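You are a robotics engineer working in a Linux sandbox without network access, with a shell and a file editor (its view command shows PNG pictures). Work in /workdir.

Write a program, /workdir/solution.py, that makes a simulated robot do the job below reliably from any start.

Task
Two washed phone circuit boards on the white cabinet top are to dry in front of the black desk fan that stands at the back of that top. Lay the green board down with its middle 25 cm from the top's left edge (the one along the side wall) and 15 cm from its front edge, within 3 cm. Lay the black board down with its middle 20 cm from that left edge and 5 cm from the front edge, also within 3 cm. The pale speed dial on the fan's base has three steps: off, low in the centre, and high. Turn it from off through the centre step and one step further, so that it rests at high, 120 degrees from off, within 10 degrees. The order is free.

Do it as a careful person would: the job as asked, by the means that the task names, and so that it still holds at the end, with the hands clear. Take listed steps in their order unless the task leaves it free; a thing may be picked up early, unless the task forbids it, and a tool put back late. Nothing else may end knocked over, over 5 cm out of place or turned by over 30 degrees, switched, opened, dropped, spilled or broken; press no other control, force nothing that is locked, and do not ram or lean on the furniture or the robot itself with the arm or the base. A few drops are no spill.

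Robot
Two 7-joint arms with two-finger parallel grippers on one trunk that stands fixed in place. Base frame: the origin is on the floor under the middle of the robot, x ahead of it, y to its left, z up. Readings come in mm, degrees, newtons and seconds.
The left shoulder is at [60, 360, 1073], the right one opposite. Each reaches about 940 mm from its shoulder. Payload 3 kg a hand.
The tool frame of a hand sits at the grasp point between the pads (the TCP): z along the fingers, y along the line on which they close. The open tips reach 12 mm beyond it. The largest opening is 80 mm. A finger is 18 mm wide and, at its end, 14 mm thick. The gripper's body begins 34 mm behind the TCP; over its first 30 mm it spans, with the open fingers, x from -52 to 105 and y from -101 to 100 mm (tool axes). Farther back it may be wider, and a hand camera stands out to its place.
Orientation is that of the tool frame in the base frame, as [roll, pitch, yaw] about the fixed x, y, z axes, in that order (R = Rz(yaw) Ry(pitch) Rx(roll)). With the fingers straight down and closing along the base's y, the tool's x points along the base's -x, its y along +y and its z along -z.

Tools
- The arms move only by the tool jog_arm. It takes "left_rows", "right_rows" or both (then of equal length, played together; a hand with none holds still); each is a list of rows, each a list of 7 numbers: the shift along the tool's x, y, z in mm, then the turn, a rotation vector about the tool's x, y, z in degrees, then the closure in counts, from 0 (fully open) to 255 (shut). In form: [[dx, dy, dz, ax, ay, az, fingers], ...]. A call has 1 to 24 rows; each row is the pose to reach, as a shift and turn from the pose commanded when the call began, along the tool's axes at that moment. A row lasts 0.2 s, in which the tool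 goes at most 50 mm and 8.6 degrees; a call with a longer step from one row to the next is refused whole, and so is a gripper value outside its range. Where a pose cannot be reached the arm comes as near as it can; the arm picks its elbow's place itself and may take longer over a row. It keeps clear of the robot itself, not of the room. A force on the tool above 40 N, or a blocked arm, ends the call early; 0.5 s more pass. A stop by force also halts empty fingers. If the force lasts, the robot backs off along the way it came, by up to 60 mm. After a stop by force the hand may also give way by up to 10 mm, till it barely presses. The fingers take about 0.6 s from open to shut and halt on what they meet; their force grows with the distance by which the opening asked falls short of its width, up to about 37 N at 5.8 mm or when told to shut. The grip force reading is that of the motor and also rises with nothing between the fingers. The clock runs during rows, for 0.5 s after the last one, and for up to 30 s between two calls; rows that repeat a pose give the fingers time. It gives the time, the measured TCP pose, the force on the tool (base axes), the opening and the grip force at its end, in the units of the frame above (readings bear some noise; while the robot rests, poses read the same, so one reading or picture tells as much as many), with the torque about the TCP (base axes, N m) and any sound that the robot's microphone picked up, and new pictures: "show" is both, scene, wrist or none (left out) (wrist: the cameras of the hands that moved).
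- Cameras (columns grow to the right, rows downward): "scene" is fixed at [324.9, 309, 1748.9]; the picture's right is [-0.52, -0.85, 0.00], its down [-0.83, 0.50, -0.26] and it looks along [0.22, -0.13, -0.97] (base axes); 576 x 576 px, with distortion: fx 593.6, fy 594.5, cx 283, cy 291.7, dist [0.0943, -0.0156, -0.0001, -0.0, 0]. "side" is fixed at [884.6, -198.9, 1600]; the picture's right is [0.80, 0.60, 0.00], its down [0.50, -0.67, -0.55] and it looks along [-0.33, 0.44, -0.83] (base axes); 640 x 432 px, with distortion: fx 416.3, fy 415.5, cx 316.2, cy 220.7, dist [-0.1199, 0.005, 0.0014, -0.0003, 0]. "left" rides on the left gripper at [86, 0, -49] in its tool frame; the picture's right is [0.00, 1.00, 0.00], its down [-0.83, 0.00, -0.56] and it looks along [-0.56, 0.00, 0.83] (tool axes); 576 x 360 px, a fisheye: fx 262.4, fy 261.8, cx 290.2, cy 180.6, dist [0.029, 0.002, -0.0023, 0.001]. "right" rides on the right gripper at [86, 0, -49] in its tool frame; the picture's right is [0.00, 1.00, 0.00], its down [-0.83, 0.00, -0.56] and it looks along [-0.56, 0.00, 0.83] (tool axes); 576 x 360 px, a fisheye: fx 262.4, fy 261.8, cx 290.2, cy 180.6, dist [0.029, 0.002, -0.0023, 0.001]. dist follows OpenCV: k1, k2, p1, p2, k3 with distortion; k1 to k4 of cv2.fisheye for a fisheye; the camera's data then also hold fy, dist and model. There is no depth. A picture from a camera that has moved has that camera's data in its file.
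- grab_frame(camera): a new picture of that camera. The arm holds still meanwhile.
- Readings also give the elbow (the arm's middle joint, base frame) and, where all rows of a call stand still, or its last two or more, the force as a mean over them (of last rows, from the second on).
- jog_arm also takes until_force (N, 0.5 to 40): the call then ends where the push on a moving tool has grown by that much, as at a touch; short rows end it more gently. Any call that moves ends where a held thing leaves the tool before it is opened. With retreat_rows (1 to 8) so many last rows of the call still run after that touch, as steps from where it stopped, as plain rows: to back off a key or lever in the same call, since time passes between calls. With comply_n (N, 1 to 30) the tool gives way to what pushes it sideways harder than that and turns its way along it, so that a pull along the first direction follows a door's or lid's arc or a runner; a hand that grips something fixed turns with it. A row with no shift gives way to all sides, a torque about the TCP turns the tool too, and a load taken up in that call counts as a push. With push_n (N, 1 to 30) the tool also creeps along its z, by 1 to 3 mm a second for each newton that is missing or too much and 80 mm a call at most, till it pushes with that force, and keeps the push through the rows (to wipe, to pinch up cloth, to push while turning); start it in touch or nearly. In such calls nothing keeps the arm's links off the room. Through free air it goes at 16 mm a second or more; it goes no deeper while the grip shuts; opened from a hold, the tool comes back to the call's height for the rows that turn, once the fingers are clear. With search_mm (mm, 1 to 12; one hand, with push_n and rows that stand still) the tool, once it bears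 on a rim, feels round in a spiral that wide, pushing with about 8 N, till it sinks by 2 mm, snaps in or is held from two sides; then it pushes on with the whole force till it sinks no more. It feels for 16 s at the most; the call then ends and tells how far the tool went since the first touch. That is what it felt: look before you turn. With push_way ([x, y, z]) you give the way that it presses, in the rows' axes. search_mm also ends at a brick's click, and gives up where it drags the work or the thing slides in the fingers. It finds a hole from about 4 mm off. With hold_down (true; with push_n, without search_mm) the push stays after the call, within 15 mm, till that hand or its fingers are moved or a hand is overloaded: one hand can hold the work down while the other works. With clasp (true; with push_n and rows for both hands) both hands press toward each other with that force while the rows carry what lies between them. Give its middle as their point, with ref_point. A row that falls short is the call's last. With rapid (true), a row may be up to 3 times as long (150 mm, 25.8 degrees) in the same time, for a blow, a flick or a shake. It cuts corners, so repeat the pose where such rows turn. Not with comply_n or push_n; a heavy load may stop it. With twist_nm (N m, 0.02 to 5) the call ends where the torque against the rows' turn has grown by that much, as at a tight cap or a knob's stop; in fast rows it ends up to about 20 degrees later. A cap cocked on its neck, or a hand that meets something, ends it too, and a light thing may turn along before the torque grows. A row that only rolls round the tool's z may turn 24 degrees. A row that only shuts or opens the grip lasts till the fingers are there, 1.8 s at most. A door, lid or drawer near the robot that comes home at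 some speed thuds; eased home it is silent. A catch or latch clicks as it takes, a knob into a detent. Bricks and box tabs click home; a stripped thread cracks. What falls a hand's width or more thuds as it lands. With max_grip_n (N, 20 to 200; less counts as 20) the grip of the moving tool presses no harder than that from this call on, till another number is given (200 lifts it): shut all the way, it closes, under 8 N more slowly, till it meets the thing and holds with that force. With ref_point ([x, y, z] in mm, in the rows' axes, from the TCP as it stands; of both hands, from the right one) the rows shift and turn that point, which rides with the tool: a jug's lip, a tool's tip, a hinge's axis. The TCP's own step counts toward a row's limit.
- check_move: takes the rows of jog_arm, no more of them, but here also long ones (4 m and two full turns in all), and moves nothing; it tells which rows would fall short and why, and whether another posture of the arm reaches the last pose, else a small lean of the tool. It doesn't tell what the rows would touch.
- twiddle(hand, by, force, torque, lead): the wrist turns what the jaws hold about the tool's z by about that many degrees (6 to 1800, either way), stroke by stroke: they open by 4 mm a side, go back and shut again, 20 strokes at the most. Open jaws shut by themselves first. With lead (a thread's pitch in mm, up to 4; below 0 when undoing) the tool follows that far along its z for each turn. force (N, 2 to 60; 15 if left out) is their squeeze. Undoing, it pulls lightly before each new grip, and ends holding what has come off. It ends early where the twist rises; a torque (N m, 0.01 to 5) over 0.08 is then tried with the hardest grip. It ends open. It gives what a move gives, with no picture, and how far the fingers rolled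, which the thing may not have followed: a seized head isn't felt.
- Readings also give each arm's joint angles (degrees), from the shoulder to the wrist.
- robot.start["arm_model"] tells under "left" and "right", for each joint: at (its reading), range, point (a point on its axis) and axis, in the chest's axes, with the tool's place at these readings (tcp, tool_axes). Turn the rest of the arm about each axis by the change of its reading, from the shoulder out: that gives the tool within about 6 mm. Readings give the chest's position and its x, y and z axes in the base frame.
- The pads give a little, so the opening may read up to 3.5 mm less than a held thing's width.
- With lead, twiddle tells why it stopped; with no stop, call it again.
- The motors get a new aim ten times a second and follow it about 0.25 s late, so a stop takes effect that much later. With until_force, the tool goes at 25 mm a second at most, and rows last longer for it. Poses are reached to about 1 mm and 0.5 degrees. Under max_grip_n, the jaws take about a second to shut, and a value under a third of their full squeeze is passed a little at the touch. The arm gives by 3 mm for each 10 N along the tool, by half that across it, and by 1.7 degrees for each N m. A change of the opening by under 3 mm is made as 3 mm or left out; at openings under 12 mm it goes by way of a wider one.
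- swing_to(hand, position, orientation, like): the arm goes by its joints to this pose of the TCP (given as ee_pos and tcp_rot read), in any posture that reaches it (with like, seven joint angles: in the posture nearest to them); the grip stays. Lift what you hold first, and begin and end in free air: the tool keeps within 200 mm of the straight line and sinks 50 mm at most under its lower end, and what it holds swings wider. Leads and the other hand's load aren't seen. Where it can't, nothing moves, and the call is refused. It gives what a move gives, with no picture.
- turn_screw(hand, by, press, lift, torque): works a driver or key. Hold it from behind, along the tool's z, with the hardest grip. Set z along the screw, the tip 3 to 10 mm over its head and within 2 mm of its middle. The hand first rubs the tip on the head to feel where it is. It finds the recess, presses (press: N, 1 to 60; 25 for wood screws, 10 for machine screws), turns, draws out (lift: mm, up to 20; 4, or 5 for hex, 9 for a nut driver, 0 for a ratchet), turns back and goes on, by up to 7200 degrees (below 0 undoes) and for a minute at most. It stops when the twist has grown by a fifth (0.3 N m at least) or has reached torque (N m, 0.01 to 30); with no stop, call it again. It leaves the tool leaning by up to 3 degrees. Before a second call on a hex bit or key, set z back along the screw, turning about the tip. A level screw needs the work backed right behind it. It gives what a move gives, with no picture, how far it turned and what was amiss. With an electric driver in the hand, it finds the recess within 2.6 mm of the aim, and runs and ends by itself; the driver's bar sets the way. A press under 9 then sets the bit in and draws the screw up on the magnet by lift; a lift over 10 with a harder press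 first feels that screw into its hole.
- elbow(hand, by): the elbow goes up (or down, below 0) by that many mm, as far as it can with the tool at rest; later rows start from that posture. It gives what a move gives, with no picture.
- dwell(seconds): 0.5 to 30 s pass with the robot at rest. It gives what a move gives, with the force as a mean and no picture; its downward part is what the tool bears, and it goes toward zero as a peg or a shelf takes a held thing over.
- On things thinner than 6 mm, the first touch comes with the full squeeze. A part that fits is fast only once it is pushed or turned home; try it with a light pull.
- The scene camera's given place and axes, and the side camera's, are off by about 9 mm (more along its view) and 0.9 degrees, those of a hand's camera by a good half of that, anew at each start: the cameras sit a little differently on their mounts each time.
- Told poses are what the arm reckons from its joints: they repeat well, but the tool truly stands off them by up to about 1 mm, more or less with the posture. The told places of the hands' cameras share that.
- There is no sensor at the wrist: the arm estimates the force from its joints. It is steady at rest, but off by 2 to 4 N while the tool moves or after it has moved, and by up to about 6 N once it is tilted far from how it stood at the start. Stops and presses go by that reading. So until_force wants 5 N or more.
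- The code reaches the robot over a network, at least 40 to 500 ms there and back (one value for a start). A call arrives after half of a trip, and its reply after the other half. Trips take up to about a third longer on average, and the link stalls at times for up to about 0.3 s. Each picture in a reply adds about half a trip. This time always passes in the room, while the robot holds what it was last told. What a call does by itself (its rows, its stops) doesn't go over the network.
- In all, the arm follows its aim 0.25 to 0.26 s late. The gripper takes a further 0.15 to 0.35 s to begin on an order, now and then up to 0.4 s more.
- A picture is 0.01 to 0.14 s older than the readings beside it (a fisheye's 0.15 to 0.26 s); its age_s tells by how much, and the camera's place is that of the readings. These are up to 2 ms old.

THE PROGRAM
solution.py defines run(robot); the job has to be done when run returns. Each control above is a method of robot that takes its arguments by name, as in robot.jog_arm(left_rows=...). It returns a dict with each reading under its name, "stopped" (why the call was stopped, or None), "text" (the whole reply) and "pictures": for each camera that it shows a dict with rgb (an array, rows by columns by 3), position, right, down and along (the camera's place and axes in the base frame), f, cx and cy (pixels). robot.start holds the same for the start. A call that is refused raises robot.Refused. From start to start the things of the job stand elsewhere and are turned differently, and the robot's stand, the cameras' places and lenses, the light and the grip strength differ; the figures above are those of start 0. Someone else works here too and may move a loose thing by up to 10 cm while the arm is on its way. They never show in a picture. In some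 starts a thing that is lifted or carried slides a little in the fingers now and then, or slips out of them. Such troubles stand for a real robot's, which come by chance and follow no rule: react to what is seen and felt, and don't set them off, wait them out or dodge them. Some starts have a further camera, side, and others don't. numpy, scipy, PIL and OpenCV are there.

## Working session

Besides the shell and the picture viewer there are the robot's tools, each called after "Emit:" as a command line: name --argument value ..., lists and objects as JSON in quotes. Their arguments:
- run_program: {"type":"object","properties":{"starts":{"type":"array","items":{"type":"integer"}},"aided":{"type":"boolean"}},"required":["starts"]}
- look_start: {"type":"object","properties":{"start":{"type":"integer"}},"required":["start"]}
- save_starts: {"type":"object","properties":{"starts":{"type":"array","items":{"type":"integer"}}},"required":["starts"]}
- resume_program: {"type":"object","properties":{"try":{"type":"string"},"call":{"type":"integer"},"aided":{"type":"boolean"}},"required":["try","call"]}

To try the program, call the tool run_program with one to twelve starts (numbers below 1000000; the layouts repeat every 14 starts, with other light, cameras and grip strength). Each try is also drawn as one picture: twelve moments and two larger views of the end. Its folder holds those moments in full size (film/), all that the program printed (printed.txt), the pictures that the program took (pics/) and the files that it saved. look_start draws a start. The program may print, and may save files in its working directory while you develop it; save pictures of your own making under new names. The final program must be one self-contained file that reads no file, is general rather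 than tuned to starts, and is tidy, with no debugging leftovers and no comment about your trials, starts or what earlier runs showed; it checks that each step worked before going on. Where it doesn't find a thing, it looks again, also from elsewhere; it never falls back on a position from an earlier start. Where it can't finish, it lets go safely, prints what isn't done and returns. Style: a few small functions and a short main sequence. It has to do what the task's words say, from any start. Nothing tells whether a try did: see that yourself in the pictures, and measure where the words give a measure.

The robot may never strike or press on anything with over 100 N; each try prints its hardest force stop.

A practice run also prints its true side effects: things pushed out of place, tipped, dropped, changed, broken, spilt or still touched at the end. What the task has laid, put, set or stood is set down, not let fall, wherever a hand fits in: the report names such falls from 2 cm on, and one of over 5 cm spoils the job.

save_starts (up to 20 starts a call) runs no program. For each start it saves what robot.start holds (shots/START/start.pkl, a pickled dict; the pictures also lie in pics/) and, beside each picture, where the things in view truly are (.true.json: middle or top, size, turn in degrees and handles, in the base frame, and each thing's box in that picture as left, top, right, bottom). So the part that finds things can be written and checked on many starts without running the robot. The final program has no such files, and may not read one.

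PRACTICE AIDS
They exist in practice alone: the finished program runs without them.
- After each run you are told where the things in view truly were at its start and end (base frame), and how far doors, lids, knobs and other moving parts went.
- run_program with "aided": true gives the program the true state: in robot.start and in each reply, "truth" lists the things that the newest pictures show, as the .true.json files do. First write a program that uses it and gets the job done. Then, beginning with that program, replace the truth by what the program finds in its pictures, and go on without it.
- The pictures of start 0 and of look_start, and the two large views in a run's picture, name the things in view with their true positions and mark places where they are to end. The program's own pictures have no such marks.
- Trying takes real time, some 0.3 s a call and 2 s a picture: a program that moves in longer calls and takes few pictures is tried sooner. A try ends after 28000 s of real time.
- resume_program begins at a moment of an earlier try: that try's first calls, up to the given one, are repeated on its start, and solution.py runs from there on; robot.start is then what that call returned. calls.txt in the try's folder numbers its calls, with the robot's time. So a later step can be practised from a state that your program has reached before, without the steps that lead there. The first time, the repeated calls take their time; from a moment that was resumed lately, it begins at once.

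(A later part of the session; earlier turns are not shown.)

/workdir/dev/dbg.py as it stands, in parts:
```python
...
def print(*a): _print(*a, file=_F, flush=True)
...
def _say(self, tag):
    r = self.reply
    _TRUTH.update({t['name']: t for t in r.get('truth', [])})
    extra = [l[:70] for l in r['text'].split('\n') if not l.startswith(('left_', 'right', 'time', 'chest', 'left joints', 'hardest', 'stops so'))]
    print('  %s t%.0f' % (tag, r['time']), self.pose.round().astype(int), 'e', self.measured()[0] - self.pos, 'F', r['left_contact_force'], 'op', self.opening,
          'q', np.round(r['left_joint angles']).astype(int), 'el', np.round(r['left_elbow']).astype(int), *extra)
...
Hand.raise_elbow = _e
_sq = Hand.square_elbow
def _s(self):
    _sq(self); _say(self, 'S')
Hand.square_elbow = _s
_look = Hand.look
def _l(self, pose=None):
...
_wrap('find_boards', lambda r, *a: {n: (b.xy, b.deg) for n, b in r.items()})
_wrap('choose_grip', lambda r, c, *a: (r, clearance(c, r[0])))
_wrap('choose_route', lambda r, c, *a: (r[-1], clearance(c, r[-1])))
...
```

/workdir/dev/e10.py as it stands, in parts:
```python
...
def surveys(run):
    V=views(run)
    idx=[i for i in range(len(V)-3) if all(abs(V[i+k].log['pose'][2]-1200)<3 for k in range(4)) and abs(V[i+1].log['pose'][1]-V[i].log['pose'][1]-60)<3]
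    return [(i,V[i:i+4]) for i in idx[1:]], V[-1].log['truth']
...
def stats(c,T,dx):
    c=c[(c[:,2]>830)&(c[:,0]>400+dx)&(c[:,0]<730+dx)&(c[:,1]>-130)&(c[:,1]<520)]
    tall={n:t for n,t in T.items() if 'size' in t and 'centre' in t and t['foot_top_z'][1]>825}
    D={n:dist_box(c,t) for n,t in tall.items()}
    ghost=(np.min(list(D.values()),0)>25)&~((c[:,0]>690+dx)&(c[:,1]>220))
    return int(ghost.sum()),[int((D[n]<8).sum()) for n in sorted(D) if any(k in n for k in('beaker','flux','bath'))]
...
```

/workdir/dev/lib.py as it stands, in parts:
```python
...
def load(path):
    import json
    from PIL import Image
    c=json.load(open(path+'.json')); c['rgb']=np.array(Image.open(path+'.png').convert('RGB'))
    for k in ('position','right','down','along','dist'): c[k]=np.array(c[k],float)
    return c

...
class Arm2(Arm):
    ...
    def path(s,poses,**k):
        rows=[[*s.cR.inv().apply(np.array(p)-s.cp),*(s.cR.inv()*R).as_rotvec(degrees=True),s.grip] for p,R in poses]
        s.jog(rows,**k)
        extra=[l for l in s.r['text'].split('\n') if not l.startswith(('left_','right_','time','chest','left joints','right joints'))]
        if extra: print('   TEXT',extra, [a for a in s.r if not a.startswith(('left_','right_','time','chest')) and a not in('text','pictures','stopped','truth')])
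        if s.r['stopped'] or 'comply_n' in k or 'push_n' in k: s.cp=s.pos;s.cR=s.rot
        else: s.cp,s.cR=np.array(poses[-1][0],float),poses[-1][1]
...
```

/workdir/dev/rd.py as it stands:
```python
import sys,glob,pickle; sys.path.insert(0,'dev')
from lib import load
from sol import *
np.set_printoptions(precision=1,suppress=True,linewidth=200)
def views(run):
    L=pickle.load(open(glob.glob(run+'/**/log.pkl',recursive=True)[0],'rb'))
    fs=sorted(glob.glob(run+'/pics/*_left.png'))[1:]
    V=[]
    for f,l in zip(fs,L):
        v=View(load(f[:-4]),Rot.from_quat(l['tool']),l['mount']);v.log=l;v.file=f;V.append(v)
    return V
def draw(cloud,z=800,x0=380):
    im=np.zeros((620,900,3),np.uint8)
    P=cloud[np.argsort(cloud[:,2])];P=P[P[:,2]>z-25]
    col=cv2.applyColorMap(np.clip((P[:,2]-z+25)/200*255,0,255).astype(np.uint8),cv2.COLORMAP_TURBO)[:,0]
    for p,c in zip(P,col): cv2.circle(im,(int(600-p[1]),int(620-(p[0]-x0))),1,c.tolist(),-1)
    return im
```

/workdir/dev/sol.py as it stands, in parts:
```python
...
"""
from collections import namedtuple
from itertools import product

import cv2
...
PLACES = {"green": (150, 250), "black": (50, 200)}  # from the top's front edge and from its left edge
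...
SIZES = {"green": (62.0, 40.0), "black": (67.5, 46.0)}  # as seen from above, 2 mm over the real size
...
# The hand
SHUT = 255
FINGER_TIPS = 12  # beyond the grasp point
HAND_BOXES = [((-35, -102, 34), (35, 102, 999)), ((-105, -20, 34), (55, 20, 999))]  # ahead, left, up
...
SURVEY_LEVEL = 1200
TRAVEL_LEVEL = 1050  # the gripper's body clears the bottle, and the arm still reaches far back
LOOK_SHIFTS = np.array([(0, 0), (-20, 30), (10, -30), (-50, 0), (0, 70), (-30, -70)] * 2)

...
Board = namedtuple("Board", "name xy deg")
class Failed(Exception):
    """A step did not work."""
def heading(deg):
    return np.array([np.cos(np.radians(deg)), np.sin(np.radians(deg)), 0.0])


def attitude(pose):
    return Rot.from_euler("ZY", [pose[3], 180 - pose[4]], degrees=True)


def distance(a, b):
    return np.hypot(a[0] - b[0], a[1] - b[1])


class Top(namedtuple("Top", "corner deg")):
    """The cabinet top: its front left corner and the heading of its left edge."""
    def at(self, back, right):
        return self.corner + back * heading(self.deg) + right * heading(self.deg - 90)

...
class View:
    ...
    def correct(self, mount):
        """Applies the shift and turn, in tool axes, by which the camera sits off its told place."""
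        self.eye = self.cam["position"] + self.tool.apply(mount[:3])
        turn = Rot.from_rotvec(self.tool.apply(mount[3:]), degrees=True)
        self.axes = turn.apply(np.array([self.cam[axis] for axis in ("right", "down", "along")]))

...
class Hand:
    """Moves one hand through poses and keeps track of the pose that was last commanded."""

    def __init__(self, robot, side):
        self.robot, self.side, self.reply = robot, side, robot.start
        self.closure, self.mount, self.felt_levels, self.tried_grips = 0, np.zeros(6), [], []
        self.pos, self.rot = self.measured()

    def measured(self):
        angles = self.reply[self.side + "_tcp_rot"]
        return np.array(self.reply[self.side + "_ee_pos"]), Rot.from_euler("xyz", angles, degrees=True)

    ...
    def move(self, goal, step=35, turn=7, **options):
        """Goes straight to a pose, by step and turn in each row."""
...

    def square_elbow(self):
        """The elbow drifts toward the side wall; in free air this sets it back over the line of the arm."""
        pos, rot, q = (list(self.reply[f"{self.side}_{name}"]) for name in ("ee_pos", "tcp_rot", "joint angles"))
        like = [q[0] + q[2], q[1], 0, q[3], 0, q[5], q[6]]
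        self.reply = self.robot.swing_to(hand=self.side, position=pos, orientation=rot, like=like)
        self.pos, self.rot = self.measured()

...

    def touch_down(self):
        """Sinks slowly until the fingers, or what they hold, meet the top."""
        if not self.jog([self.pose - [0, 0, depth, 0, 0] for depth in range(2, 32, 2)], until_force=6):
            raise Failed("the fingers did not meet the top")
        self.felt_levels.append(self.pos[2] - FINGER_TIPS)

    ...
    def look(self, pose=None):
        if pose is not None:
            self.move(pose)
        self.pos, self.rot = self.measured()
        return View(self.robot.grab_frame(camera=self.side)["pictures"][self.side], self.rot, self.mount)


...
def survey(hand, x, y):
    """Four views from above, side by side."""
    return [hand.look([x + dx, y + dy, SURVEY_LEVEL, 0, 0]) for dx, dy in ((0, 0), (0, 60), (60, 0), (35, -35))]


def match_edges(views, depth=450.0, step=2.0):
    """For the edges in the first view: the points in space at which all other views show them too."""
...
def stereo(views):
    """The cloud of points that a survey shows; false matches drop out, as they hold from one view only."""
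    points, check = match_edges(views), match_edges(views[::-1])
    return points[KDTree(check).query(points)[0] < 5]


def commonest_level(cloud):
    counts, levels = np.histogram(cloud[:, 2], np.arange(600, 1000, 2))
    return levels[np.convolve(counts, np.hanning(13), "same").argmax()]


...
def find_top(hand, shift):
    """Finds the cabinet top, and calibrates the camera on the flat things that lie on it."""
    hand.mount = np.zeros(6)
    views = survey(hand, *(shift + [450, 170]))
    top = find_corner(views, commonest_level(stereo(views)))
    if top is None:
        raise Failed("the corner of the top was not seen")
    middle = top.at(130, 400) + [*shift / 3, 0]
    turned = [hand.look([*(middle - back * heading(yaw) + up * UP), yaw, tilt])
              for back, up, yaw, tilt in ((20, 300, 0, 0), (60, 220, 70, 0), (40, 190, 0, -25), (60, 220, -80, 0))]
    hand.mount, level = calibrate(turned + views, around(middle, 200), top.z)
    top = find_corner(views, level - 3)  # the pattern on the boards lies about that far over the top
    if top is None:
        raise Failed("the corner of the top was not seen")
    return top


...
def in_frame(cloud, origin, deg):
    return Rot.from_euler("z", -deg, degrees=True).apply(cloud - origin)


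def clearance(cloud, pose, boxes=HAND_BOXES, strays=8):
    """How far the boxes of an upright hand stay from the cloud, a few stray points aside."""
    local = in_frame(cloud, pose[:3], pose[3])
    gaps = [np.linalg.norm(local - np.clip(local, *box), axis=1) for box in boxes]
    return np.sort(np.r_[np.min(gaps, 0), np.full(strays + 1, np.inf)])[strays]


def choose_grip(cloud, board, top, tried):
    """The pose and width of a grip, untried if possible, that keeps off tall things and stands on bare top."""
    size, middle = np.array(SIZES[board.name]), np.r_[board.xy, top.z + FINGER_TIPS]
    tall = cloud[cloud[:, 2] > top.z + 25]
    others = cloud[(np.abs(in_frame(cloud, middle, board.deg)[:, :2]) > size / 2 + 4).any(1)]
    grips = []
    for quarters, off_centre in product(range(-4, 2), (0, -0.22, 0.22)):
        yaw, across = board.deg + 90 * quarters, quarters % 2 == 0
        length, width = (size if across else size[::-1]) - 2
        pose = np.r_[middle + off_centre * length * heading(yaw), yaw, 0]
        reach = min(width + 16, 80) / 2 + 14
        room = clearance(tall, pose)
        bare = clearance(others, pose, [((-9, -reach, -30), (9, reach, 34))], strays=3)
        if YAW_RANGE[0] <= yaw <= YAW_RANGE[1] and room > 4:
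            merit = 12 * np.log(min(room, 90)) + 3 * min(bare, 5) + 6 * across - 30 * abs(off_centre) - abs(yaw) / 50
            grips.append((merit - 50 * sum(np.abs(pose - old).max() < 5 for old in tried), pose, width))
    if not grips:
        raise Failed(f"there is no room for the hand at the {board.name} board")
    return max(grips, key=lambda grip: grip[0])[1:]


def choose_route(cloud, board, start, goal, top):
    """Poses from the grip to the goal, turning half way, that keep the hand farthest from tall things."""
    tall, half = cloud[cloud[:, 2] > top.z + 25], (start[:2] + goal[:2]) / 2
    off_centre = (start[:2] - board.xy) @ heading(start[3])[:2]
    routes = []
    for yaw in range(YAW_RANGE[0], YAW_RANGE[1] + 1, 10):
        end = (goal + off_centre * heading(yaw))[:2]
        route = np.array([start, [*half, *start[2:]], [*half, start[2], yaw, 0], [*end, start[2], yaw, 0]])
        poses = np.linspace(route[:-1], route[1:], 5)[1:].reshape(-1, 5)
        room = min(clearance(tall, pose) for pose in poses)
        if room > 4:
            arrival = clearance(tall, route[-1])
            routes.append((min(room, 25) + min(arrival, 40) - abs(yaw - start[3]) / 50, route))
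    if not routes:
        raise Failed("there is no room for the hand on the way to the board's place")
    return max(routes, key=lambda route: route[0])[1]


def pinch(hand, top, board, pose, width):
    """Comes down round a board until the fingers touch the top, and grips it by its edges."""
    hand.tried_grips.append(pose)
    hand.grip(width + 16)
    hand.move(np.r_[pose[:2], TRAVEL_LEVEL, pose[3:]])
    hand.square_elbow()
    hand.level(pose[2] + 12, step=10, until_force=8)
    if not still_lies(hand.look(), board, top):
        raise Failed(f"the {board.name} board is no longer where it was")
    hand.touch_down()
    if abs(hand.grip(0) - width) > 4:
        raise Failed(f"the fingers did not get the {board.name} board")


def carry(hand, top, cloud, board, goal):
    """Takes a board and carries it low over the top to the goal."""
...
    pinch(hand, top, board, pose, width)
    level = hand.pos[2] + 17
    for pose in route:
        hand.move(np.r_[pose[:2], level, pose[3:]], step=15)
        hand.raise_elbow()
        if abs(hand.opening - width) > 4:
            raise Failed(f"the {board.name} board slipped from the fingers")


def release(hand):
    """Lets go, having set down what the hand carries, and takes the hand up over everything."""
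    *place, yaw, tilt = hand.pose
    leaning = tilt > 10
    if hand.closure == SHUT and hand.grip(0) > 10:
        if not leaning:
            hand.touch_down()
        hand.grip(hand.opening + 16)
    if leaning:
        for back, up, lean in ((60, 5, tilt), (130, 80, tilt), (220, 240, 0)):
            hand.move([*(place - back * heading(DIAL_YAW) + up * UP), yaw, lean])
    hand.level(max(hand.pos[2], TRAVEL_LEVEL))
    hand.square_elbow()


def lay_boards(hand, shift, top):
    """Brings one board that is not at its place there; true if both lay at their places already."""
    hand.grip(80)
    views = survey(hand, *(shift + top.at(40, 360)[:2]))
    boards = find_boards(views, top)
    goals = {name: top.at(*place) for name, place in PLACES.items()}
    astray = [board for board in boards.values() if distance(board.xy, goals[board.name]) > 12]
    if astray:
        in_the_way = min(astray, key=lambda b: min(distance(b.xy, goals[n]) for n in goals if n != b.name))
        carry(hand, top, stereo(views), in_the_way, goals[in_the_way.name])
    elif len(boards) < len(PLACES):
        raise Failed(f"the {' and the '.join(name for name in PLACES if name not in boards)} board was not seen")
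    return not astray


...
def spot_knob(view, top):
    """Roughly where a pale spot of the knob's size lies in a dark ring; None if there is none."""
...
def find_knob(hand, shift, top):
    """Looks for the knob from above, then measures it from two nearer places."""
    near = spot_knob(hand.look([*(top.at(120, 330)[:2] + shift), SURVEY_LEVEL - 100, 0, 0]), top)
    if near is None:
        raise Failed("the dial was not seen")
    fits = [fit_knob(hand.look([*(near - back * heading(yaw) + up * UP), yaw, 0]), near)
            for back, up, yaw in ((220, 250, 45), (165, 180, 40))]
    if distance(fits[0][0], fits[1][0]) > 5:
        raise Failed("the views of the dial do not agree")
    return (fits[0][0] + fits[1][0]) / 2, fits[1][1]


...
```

View /workdir/dev/o.png

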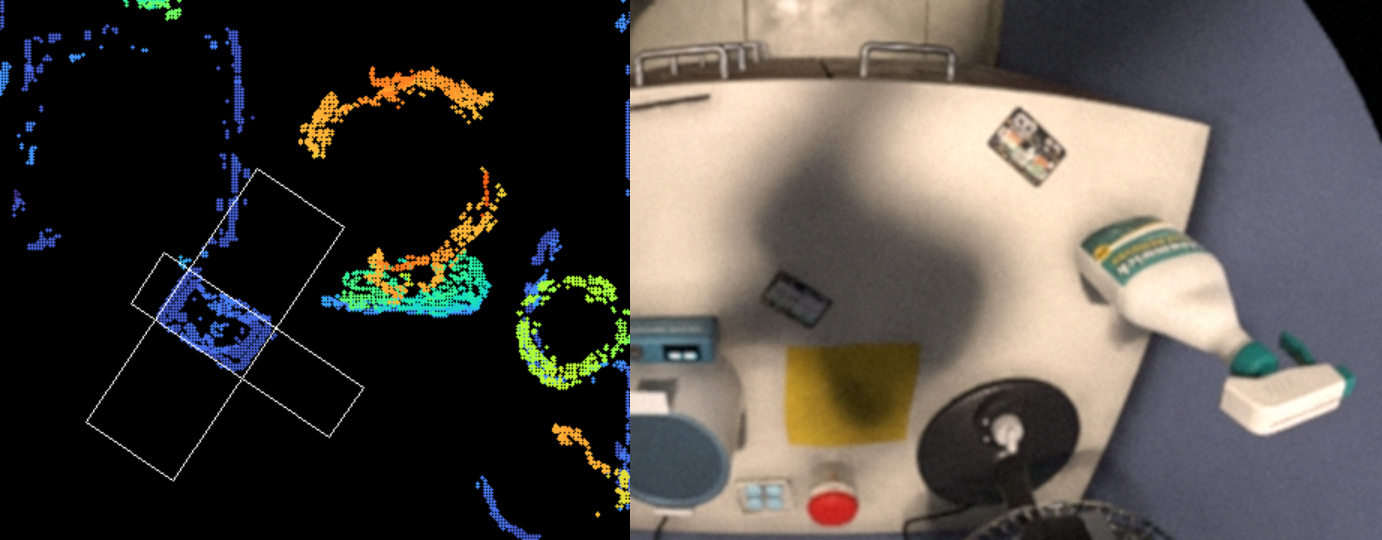

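```bash
cd /workdir && grep -n ' 21[01]\.' runs/014_start9/calls.txt; python3 - <<'E'
s=open('dev/sol.py').read()+open('dev/dbg.py').read()
s+='''
def sw(hand,goal):
    goal=np.array(goal,float); q=hand.reply["left_joint angles"]
    turn=-np.degrees(np.arctan2(goal[1]-360,goal[0]-60))
    like=[turn,q[1],0,q[3],0,q[5],turn+goal[3]]
    hand.reply=hand.robot.swing_to(hand="left",position=goal[:3].tolist(),orientation=attitude(goal).as_euler("xyz",degrees=True).tolist(),like=[float(a) for a in like])
    hand.pos,hand.rot=goal[:3],attitude(goal)
    _say(hand,'S'); print('   like',np.round(like))
    hand.pos,hand.rot=hand.measured()
def run(robot):
    h=Hand(robot,"left"); _say(h,'0')
    sw(h,[436,172,1200,0,0]); h.move([436,232,1200,0,0]); h.move([496,172,1200,0,0]); h.move([471,137,1200,0,0])
    sw(h,[540,120,1050,-160,0]); h.move([540,120,900,-160,0]); h.move([520,230,900,-160,0]); h.move([520,230,900,25,0]); h.move([500,330,900,25,0]); h.move([500,330,1050,25,0])
    sw(h,[490,240,1200,0,0]); h.move([490,300,1200,0,0]); h.move([550,240,1200,0,0]); h.move([525,205,1200,0,0])
    sw(h,[560,200,1050,78,0]); h.move([560,200,900,78,0]); h.move([580,240,900,78,0]); h.move([580,240,900,-135,0]); h.move([600,280,900,-135,0]);h.move([600,280,1050,-135,0])
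    sw(h,[570,200,1100,0,0]); sw(h,[450,240,1200,0,0]); h.move([450,300,1200,0,0])
'''
open('solution.py','w').write(s)
E
```

```text
98:98 211.1 s swing_to
```

Emit:
resume_program --try "014_start9" --call 98 --aided true

```text
start 9: the program ran to its end; ended at 263 s after 25 calls; force stops 0; side effects: none; picture: runs/015_start9/film.png
truly, at the start (base frame, mm): water-damaged green board middle [607.0, 75.0, 802.0], turned 114.0 degrees; spares cabinet top top [600.0, 190.0, 800.0], turned -90.0 degrees; water-damaged black board middle [502.0, 113.0, 802.0], turned -145.0 degrees; desk fan speed dial middle [787.0, 353.0, 847.0], turned to 0.0 degrees (shut 0.0, open 120.0); bath lid middle [758.0, 0.0, 915.0], turned to -0.0 degrees (shut 0.0, open 105.0); spray bottle trigger middle [567.0, 484.0, 1025.0], turned to -0.0 degrees (shut 0.0, open 20.0); flux remover spray middle [580.0, 450.0, 935.0], turned -70.0 degrees; bath start key middle [679.0, -26.0, 850.0], slid to -0.0 (shut 0.0, open 2.0); ultrasonic bath middle [752.0, 0.0, 855.0], turned -90.0 degrees; grey tool pot middle [650.0, -110.0, 840.0], turned -90.0 degrees; clear beaker middle [545.0, -95.0, 853.0], turned -90.0 degrees; antistatic brush middle [468.0, -1.0, 804.0], turned -86.0 degrees; yellow microfibre cloth middle [774.0, 182.0, 801.0], its own corners [[701.0, 252.0, 804.0], [705.0, 115.0, 801.0], [842.0, 115.0, 804.0], [839.0, 252.0, 801.0]], 100% lying open; ultrasonic bath plug middle [1013.0, -70.0, 950.0], turned -90.0 degrees; spare charging board middle [890.0, -314.0, 1010.0], turned -91.0 degrees; dial middle [900.0, 165.0, 848.0], turned to 0.0 degrees (shut 0.0, open 355.0)
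truly, at the end (base frame, mm): water-damaged green board middle [596.0, 281.0, 802.0], turned -135.0 degrees; spares cabinet top top [600.0, 190.0, 800.0], turned -90.0 degrees; water-damaged black board middle [496.0, 332.0, 802.0], turned -145.0 degrees; desk fan speed dial middle [787.0, 353.0, 847.0], turned to 0.0 degrees (shut 0.0, open 120.0); spray bottle trigger middle [567.0, 484.0, 1025.0], turned to -0.0 degrees (shut 0.0, open 20.0); flux remover spray middle [580.0, 450.0, 935.0], turned -70.0 degrees; desk fan vanes middle [815.0, 360.0, 1065.0], turned to 0.0 degrees (shut 0.0, open 180.0); warmer switch middle [537.0, -436.0, 783.0], slid to -0.0 (shut 0.0, open 16.0); clear beaker middle [545.0, -95.0, 853.0], turned -90.0 degrees; screen warmer middle [620.0, -370.0, 785.0], turned -90.0 degrees; blue opening pick middle [538.0, -215.0, 750.0], turned -81.0 degrees
truly, parts that move: desk fan speed dial turns from 0 (shut) to 120 (open) degrees: 0 at the start, 0 to 0 on the way, 0 at the end; bath lid turns from 0 (shut) to 105 (open) degrees: -0 at the start, -0 to -0 on the way, -0 at the end; spray bottle trigger turns from 0 (shut) to 20 (open) degrees: -0 at the start, -0 to -0 on the way, -0 at the end; bath start key slides from 0 (shut) to 2 (open) mm: -0 at the start, -0 to -0 on the way, -0 at the end; dial turns from 0 (shut) to 355 (open) degrees: 0 at the start, 0 to 0 on the way, 0 at the end; desk fan vanes turns from 0 (shut) to 180 (open) degrees: 0 at the start, 0 to 0 on the way, 0 at the end; warmer switch slides from 0 (shut) to 16 (open) mm: -0 at the start, -0 to -0 on the way, -0 at the end; batteries drawer slides from 0 (shut) to 340 (open) mm: 0 at the start, 0 to 0 on the way, 0 at the end
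```

```bash
cd /workdir; cat dev/sol.py dev/dbg.py > solution.py; grep '^  [JS0] \|like' runs/015_start9/dbg.txt | sed -e 's/ F \[.*\] op [0-9.]*//' | cut -c1-170
```

```text
  0 t211 [ 588  273 1051   45    0] e [0. 0. 0.] q [ 38  -1 -28 123  -1  58  55] el [ 136  350 1390]
  S t213 [ 436  172 1200    0    0] e [-0.7  0.2  0.3] q [ 26 -26   1 126   0  80  26] el [   4  386 1394]
   like [ 27.  -1.   0. 123.   0.  58.  27.]
  J t214 [ 436  232 1200    0    0] e [ 0.7 -0.3 -0.2] q [ 23 -29  -3 128  -2  81  21] el [ -13  396 1389]
  J t215 [ 496  172 1200    0    0] e [ 0.6  0.2 -1.5] q [ 24 -15  -1 116   0  79  24] el [  57  363 1400]
  J t217 [ 471  137 1200    0    0] e [ 0.6  0.1 -0.2] q [ 26 -17   2 118   1  79  28] el [  48  362 1399]
  S t221 [ 540  120 1050 -160    0] e [ 0.   0.1 -0.3] q [  33    0   -6  122    0   58 -133] el [ 132  324 1390]
   like [  27.  -17.    0.  118.    0.   79. -133.]
  J t223 [ 540  120  900 -160    0] e [ 0.4 -0.8  0.5] q [  26   13    0  130    0   37 -134] el [ 195  293 1363]
  J t225 [ 520  230  900 -160    0] e [ 0.7 -0.4  0. ] q [  19    5   -3  142    1   33 -145] el [ 164  329 1381]
  J t230 [520 230 900   4   0] e [ 0.4 -0.4 -0.2] q [ 26   5 -10 142   2  33  19] el [ 163  326 1381]
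  J t232 [520 230 900  25   0] e [ 0.3 -0.6 -0.2] q [ 26   5 -10 142   2  33  40] el [ 163  325 1381]
  J t233 [500 330 900  25   0] e [ 0.8 -0.5 -0.9] q [ 20   0 -16 149   0  31  29] el [ 141  355 1389]
  J t235 [ 500  330 1050   25    0] e [-0.2 -0.2 -0.9] q [ 22 -18 -18 140  -6  56  34] el [  49  392 1398]
  S t236 [ 490  240 1200    0    0] e [-0.2 -0.6  0.2] q [ 15 -21   0 122   0  79  16] el [  26  369 1398]
   like [ 16. -18.   0. 140.   0.  56.  16.]
  J t237 [ 490  300 1200    0    0] e [ 0.   1.4 -0.5] q [ 13 -23  -4 124  -1  79   9] el [  15  376 1396]
  J t239 [ 550  240 1200    0    0] e [-0.1  0.4 -1.2] q [ 15 -10  -1 111   0  79  13] el [  84  355 1399]
  J t240 [ 525  205 1200    0    0] e [0.1 0.4 0.4] q [ 16 -13   2 114   1  79  18] el [  68  355 1399]
  S t243 [ 560  200 1050   78    0] e [-0.1 -0.3  0.4] q [ 11  -3   7 125   0  58  96] el [ 124  338 1392]
   like [ 18. -13.   0. 114.   0.  79.  96.]
  J t244 [560 200 900  78   0] e [-0.3  0.7 -0.2] q [ 11  11   6 132  -2  36  97] el [ 198  323 1367]
  J t246 [580 240 900  78   0] e [ 0.   0.8 -0.7] q [  8  12   4 131  -1  37  92] el [ 206  332 1364]
  J t251 [580 240 900 -87   0] e [0.3 0.9 0.1] q [-10  14  23 130  -9  37 -68] el [ 211  355 1362]
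  J t253 [ 580  240  900 -135    0] e [ 0.3  0.4 -0.5] q [ -16   14   29  130  -12   37 -114] el [ 213  363 1361]
  J t254 [ 600  280  900 -135    0] e [ 0.   0.4 -0.1] q [ -19   16   27  128  -12   38 -118] el [ 220  375 1357]
  J t256 [ 600  280 1050 -135    0] e [-0.3  0.  -0.4] q [ -21    1   30  121   -1   58 -126] el [ 147  350 1388]
  S t260 [ 570  200 1100    0    0] e [ 0.3  0.  -0.4] q [ 18  -3   0 118   0  65  18] el [ 121  341 1393]
   like [ 17.   1.   0. 121.   0.  58.  17.]
  S t262 [ 450  240 1200    0    0] e [-0.3  0.  -0.3] q [ 17 -28   0 127   0  80  17] el [  -9  382 1391]
   like [ 17.  -3.   0. 118.   0.  65.  17.]
  J t263 [ 450  300 1200    0    0] e [ 0.2 -0.1  0. ] q [ 15 -30  -5 129  -2  81  11] el [ -21  388 1388]
```

```bash
cd /workdir; cat > dev/e12.py <<'E'
import sys,time,os; sys.path.insert(0,'dev')
from rd import *
from e10 import surveys,stats
from multiprocessing import Pool
cv2.setNumThreads(1)
def gap(c,dx):
    a=np.radians(np.arange(80,171,5)); rim=np.c_[760+dx+60*np.cos(a),60*np.sin(a)]
    return int(KDTree(c[c[:,2]>850][:,:2]).query(rim)[0].max())
def job(run):
    S,T=surveys(run); dx=T['desk fan speed dial']['centre'][0]-787; out=[]
    for i,vs in S:
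        f=f'/tmp/cs_{run[5:]}_{i}.pkl'
        if not os.path.exists(f): pickle.dump([match_edges(vs[k:]+vs[:k]) for k in range(4)],open(f,'wb'))
        cs=pickle.load(open(f,'rb')); tr=[KDTree(c) for c in cs]
        N=[np.array([tr[j].query(cs[k])[0]<5 for j in range(4)]) for k in range(4)]
        var=[cs[0],cs[0][N[0][3]],np.concatenate([c[n.sum(0)>=2] for c,n in zip(cs,N)]),np.concatenate([c[n.sum(0)>=3] for c,n in zip(cs,N)])]
        out.append([(gap(c,dx),stats(c,T,dx)[0]) for c in var])
    return run,np.array(out)
if __name__=='__main__':
    with Pool(2) as p:
        for run,r in p.imap(job,sorted(glob.glob('runs/01[124]_start*'))):
            print(run[5:].ljust(12),' | '.join(' '.join(f'{g}'+(f'({h})' if h else '') for g,h in r[:,k]) for k in range(4)))
E
time python3 dev/e12.py
```

```text
011_start1   1 3(1) 23(54) 5(17) 4 2(16) | 1 3 25 5 4 4 | 1(84) 2 20(94) 2 1 1(50) | 1 2 21 3 1 2
011_start2   2(5) 2 21(14) 2 | 5(4) 2 21 2 | 1(74) 1 17 1(61) | 1(24) 1 17 1
011_start3   8(15) 5 | 12 5 | 5(7) 4 | 6 5
011_start4   4(4) 6 14(17) 5(3) 2(7) 21 3 12 | 4 6 23 5 7 36 3 19 | 1(29) 1 17(11) 1 1(128) 22 1(47) 5 | 1 1 22 2 3 32 1 9
011_start5   1 6 18 4 3 | 3 7 33 7 3 | 0(9) 0 20(20) 3 1(20) | 1 1 33 4 1
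012_start3   6(15) 8(4) 14(8) 6(8) | 6 8(1) 24(3) 10 | 2(18) 2(10) 15(81) 7(91) | 3 5(8) 18 9(12)
012_start4   3 5 13 5 4(1) 3 | 4 5 37 5 5 4 | 1 1 18 2 1 2(2) | 4 2 24 2 1 2
012_start6   2(2) 2(2) 27(2) 2 | 2(1) 2 27 2 | 1(5) 1 20(55) 1(34) | 1 1 21 1
012_start7   1(16) 2(1) 13 6(2) | 1(10) 2 31 35 | 0(80) 0 15(4) 11 | 0(57) 0 31 36
012_start8   2(7) 3(1) 21 3 2(8) 2(11) | 2(5) 3 21 5 2 2 | 1(78) 1 20(44) 1 0(35) 1(55) | 1(48) 1 20 1 0 1
014_start10  5 6(7) 35(3) 4(2) 6(6) | 5 7 38 5 6 | 3(30) 4 35(15) 3 3 | 3 4 36 3 4
014_start11  2(8) 5 16(2) 2 | 2(4) 5 18 2 | 1(64) 0(24) 14 1(42) | 1 0 20 1
014_start12  15 7 17 4(8) | 20 7 33 5 | 5 4 17(2) 3(7) | 7 4 29 5
014_start13  2 2(4) 22(13) 2(1) 2(22) | 3 3 24 2 4 | 1(2) 0 19 0 2(40) | 1 0 20 1 3
014_start9   4(6) 3(8) 25 6(2) 4(19) | 5(5) 3 26 6 4 | 1(72) 1 23 1(43) 2 | 1(1) 1 25 1 3
real	1m36.988s
user	3m2.300s
sys	0m2.279s
```

```bash
cd /workdir && python3 - <<'E'
p='dev/sol.py'; s=open(p).read()
def rep(a,b,n=1):
    global s
    assert s.count(a)==n,(a,s.count(a)); s=s.replace(a,b)
a=s.index("    def square_elbow("); b=s.index("    def touch_down(")
s=s[:a]+'''    def swing(self, goal):
        """Goes through free air to a pose, with the elbow over the line of the arm and so off the side wall."""
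        q, turn = self.reply[self.side + "_joint angles"], -degrees(atan2(goal[1] - SHOULDER[1], goal[0] - SHOULDER[0]))
        self.reply = self.robot.swing_to(hand=self.side, position=[float(value) for value in goal[:3]],
                                         orientation=attitude(goal).as_euler("xyz", degrees=True).tolist(),
                                         like=[turn, q[1], 0, q[3], 0, q[5], turn + float(goal[3])])
        self.pos, self.rot = self.measured()
        if self.reply["stopped"]:
            raise Failed(self.reply["stopped"])

    def raise_elbow(self):
        """Checks the elbow's sideways drift while the tool stays where it is."""
        self.reply = self.robot.elbow(hand=self.side, by=200)

'''+s[b:]
rep("from collections import namedtuple\nfrom itertools import product\n","from collections import deque, namedtuple\nfrom itertools import product\nfrom math import atan2, degrees\n")
rep("SHUT = 255\n","SHOULDER = (60, 360)\nSHUT = 255\n")
rep("""        self.closure, self.mount, self.felt_levels, self.tried_grips = 0, np.zeros(6), [], []
""","""        self.closure, self.mount = 0, np.zeros(6)
        self.felt_levels, self.tried_grips, self.seen_tall = [], [], deque(maxlen=3)
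""")
rep('''    """Moves one hand through poses and keeps track of the pose that was last commanded."""''',
    '''    """Moves one hand; keeps the pose that was last commanded, and what the hand has felt, tried and seen."""''')
rep('''    return [hand.look([x + dx, y + dy, SURVEY_LEVEL, 0, 0]) for dx, dy in ((0, 0), (0, 60), (60, 0), (35, -35))]
''','''    hand.swing([x, y, SURVEY_LEVEL, 0, 0])
    return [hand.look([x + dx, y + dy, SURVEY_LEVEL, 0, 0]) for dx, dy in ((0, 0), (0, 60), (60, 0), (35, -35))]
''')
rep('''def commonest_level(cloud):''','''def surroundings(hand, views, top):
    """The flat things of this survey and the tall things of the last few, as each survey misses some."""
    cloud = stereo(views)
    tall = cloud[:, 2] > top.z + 25
    hand.seen_tall.append(cloud[tall])
    return cloud[~tall], np.concatenate(hand.seen_tall)


def commonest_level(cloud):''')
rep('''        raise Failed("the corner of the top was not seen")
    return top
''','''        raise Failed("the corner of the top was not seen")
    surroundings(hand, views, top)
    return top
''')
rep("def choose_grip(cloud, board, top, tried):","def choose_grip(flat, tall, board, top, tried):")
rep('''    tall = cloud[cloud[:, 2] > top.z + 25]
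    others = cloud[(np.abs(in_frame(cloud, middle, board.deg)[:, :2]) > size / 2 + 4).any(1)]
''','''    others = np.r_[tall, flat[(np.abs(in_frame(flat, middle, board.deg)[:, :2]) > size / 2 + 4).any(1)]]
''')
rep("def choose_route(cloud, board, start, goal, top):","def choose_route(tall, board, start, goal):")
rep('''    tall, half = cloud[cloud[:, 2] > top.z + 25], (start[:2] + goal[:2]) / 2
    off_centre = (start[:2] - board.xy) @ heading(start[3])[:2]
''','''    half, off_centre = (start[:2] + goal[:2]) / 2, (start[:2] - board.xy) @ heading(start[3])[:2]
''')
rep('''    hand.move(np.r_[pose[:2], TRAVEL_LEVEL, pose[3:]])
    hand.square_elbow()
''','''    hand.swing(np.r_[pose[:2], TRAVEL_LEVEL, pose[3:]])
''')
rep('''def carry(hand, top, cloud, board, goal):
    """Takes a board and carries it low over the top to the goal."""
    pose, width = choose_grip(cloud, board, top, hand.tried_grips)
    route = choose_route(cloud, board, pose, goal, top)
''','''def carry(hand, top, views, board, goal):
    """Takes a board and carries it low over the top to the goal."""
    flat, tall = surroundings(hand, views, top)
    pose, width = choose_grip(flat, tall, board, top, hand.tried_grips)
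    route = choose_route(tall, board, pose, goal)
''')
rep("carry(hand, top, stereo(views), in_the_way","carry(hand, top, views, in_the_way")
rep("""TRAVEL_LEVEL))
    hand.square_elbow()
""","""TRAVEL_LEVEL))
""")
rep('''    near = spot_knob(hand.look([*(top.at(120, 330)[:2] + shift), SURVEY_LEVEL - 100, 0, 0]), top)
''','''    hand.swing([*(top.at(120, 330)[:2] + shift), SURVEY_LEVEL - 100, 0, 0])
    near = spot_knob(hand.look(), top)
''')
rep("(10, -30), (-50, 0), (0, 70), (-30, -70)]","(10, -30), (-35, 0), (0, 70), (-20, -70)]")
open(p,'w').write(s)
p='dev/dbg.py'; s=open(p).read()
rep("""_sq = Hand.square_elbow
def _s(self):
    _sq(self); _say(self, 'S')
Hand.square_elbow = _s
""","""_sq = Hand.swing
def _s(self, goal):
    _sq(self, goal); _say(self, 'S')
Hand.swing = _s
""")
rep("lambda r, c, *a: (r, clearance(c, r[0])))","lambda r, f, c, *a: (r, clearance(c, r[0])))")
open(p,'w').write(s)
E
cat > dev/e11.py <<'E'
import sys; sys.path.insert(0,'dev')
from rd import *
from multiprocessing import Pool
cv2.setNumThreads(1)
def job(run):
    V=views(run); res=[]
    idx=[i for i in range(len(V)-3) if all(abs(V[i+k].log['pose'][2]-1200)<3 for k in range(4)) and abs(V[i+1].log['pose'][1]-V[i].log['pose'][1]-60)<3]
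    dx=V[-1].log['truth']['desk fan speed dial']['centre'][0]-787
    top=Top(np.array([450+dx,530,800.]),0)
    class H: seen_tall=deque(maxlen=3)
    for i in idx:
        vs=V[i:i+4]
        for v in vs: v.correct(V[-1].log['mount'])
        flat,tall=surroundings(H,vs,top)
        if i==0: continue
        out=[]
        for n in SIZES:
            t=[t for k,t in vs[-1].log['truth'].items() if n+' board' in k][0]
            b=Board(n,np.array(t['centre'][:2]),t['yaw']%180); g=top.at(*PLACES[n])
            if distance(b.xy,g)<15: continue
            try:
                p,w=choose_grip(flat,tall,b,top,[]); r=choose_route(tall,b,p,g)
                out.append(f"{n[0]}{p[3]:.0f}{'*'*int(distance(p,b.xy)>2)}:{clearance(tall,p):.0f}/{clearance(tall,r[-1]):.0f}")
            except Failed as e: out.append(f"{n} {str(e)[-24:]}")
        if not out: break
        res.append(' '.join(out))
    return run[5:].ljust(12)+' | '.join(res)
if __name__=='__main__':
    with Pool(2) as p:
        for r in p.imap(job,sorted(glob.glob(sys.argv[1]))): print(r)
E
time python3 dev/e11.py 'runs/01[124]_start*'
```

```text
011_start1  g-83:43/44 b-13:122/41 | g-83:42/43 b-10:50/40 | g-83:42/42 | g-83:45/42
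011_start2  g73:20/56 b-3:76/41 | g73:20/55
011_start3  g-25:13/43 b-40:106/40 | g-25:12/42
011_start4  g-7*:12/41 b-57:91/42 | g-7*:12/41 b34:110/42 | g-7*:14/57 b33:73/42 | g-7*:13/52 b35:53/36 | g-7*:13/52 | g-7*:13/53
011_start5  g-57:56/39 b-45:89/40 | g-57*:67/43 b-44:105/42 | g-57:56/39
012_start3  g-25:16/42 b-40:107/40 | g-25:13/42
012_start4  g-7*:16/42 b33:46/43 | g-7*:13/42 b35:87/41 | g-7*:14/42 b34:32/41 | g-7*:13/42
012_start6  g-92:27/43 b26:51/42 | g-92:27/43
012_start7  g-94*:83/41 b-5:93/40 | g-94:69/41
012_start8  g-70:16/40 b-60:125/40 | g-70:16/40 b29:127/40 | g-70:17/44 | g-70:23/44
014_start10 g-34*:32/54 b-35:87/41 | g-34:24/43 b56:73/42 | g-34:25/44
014_start11 g0:11/42 b-59:65/41 | g-90*:38/42
014_start12 g-72:52/42 b-7:105/40 | g-72:51/42
014_start13 g-8*:7/41 b9:120/42 | g-8*:7/41 b7:70/42 | g-8*:5/40
014_start9  g-66:19/43 b35:79/41 | g-66:19/43 | g-65:23/42
real	1m8.966s
user	2m7.707s
sys	0m3.061s
```

```bash
cd /workdir && cat dev/sol.py dev/dbg.py > solution.py && python3 -c "import ast;ast.parse(open('solution.py').read())"; awk 'length>120{print FILENAME": "FNR": "length}' dev/sol.py
```

```text
(no output)
```

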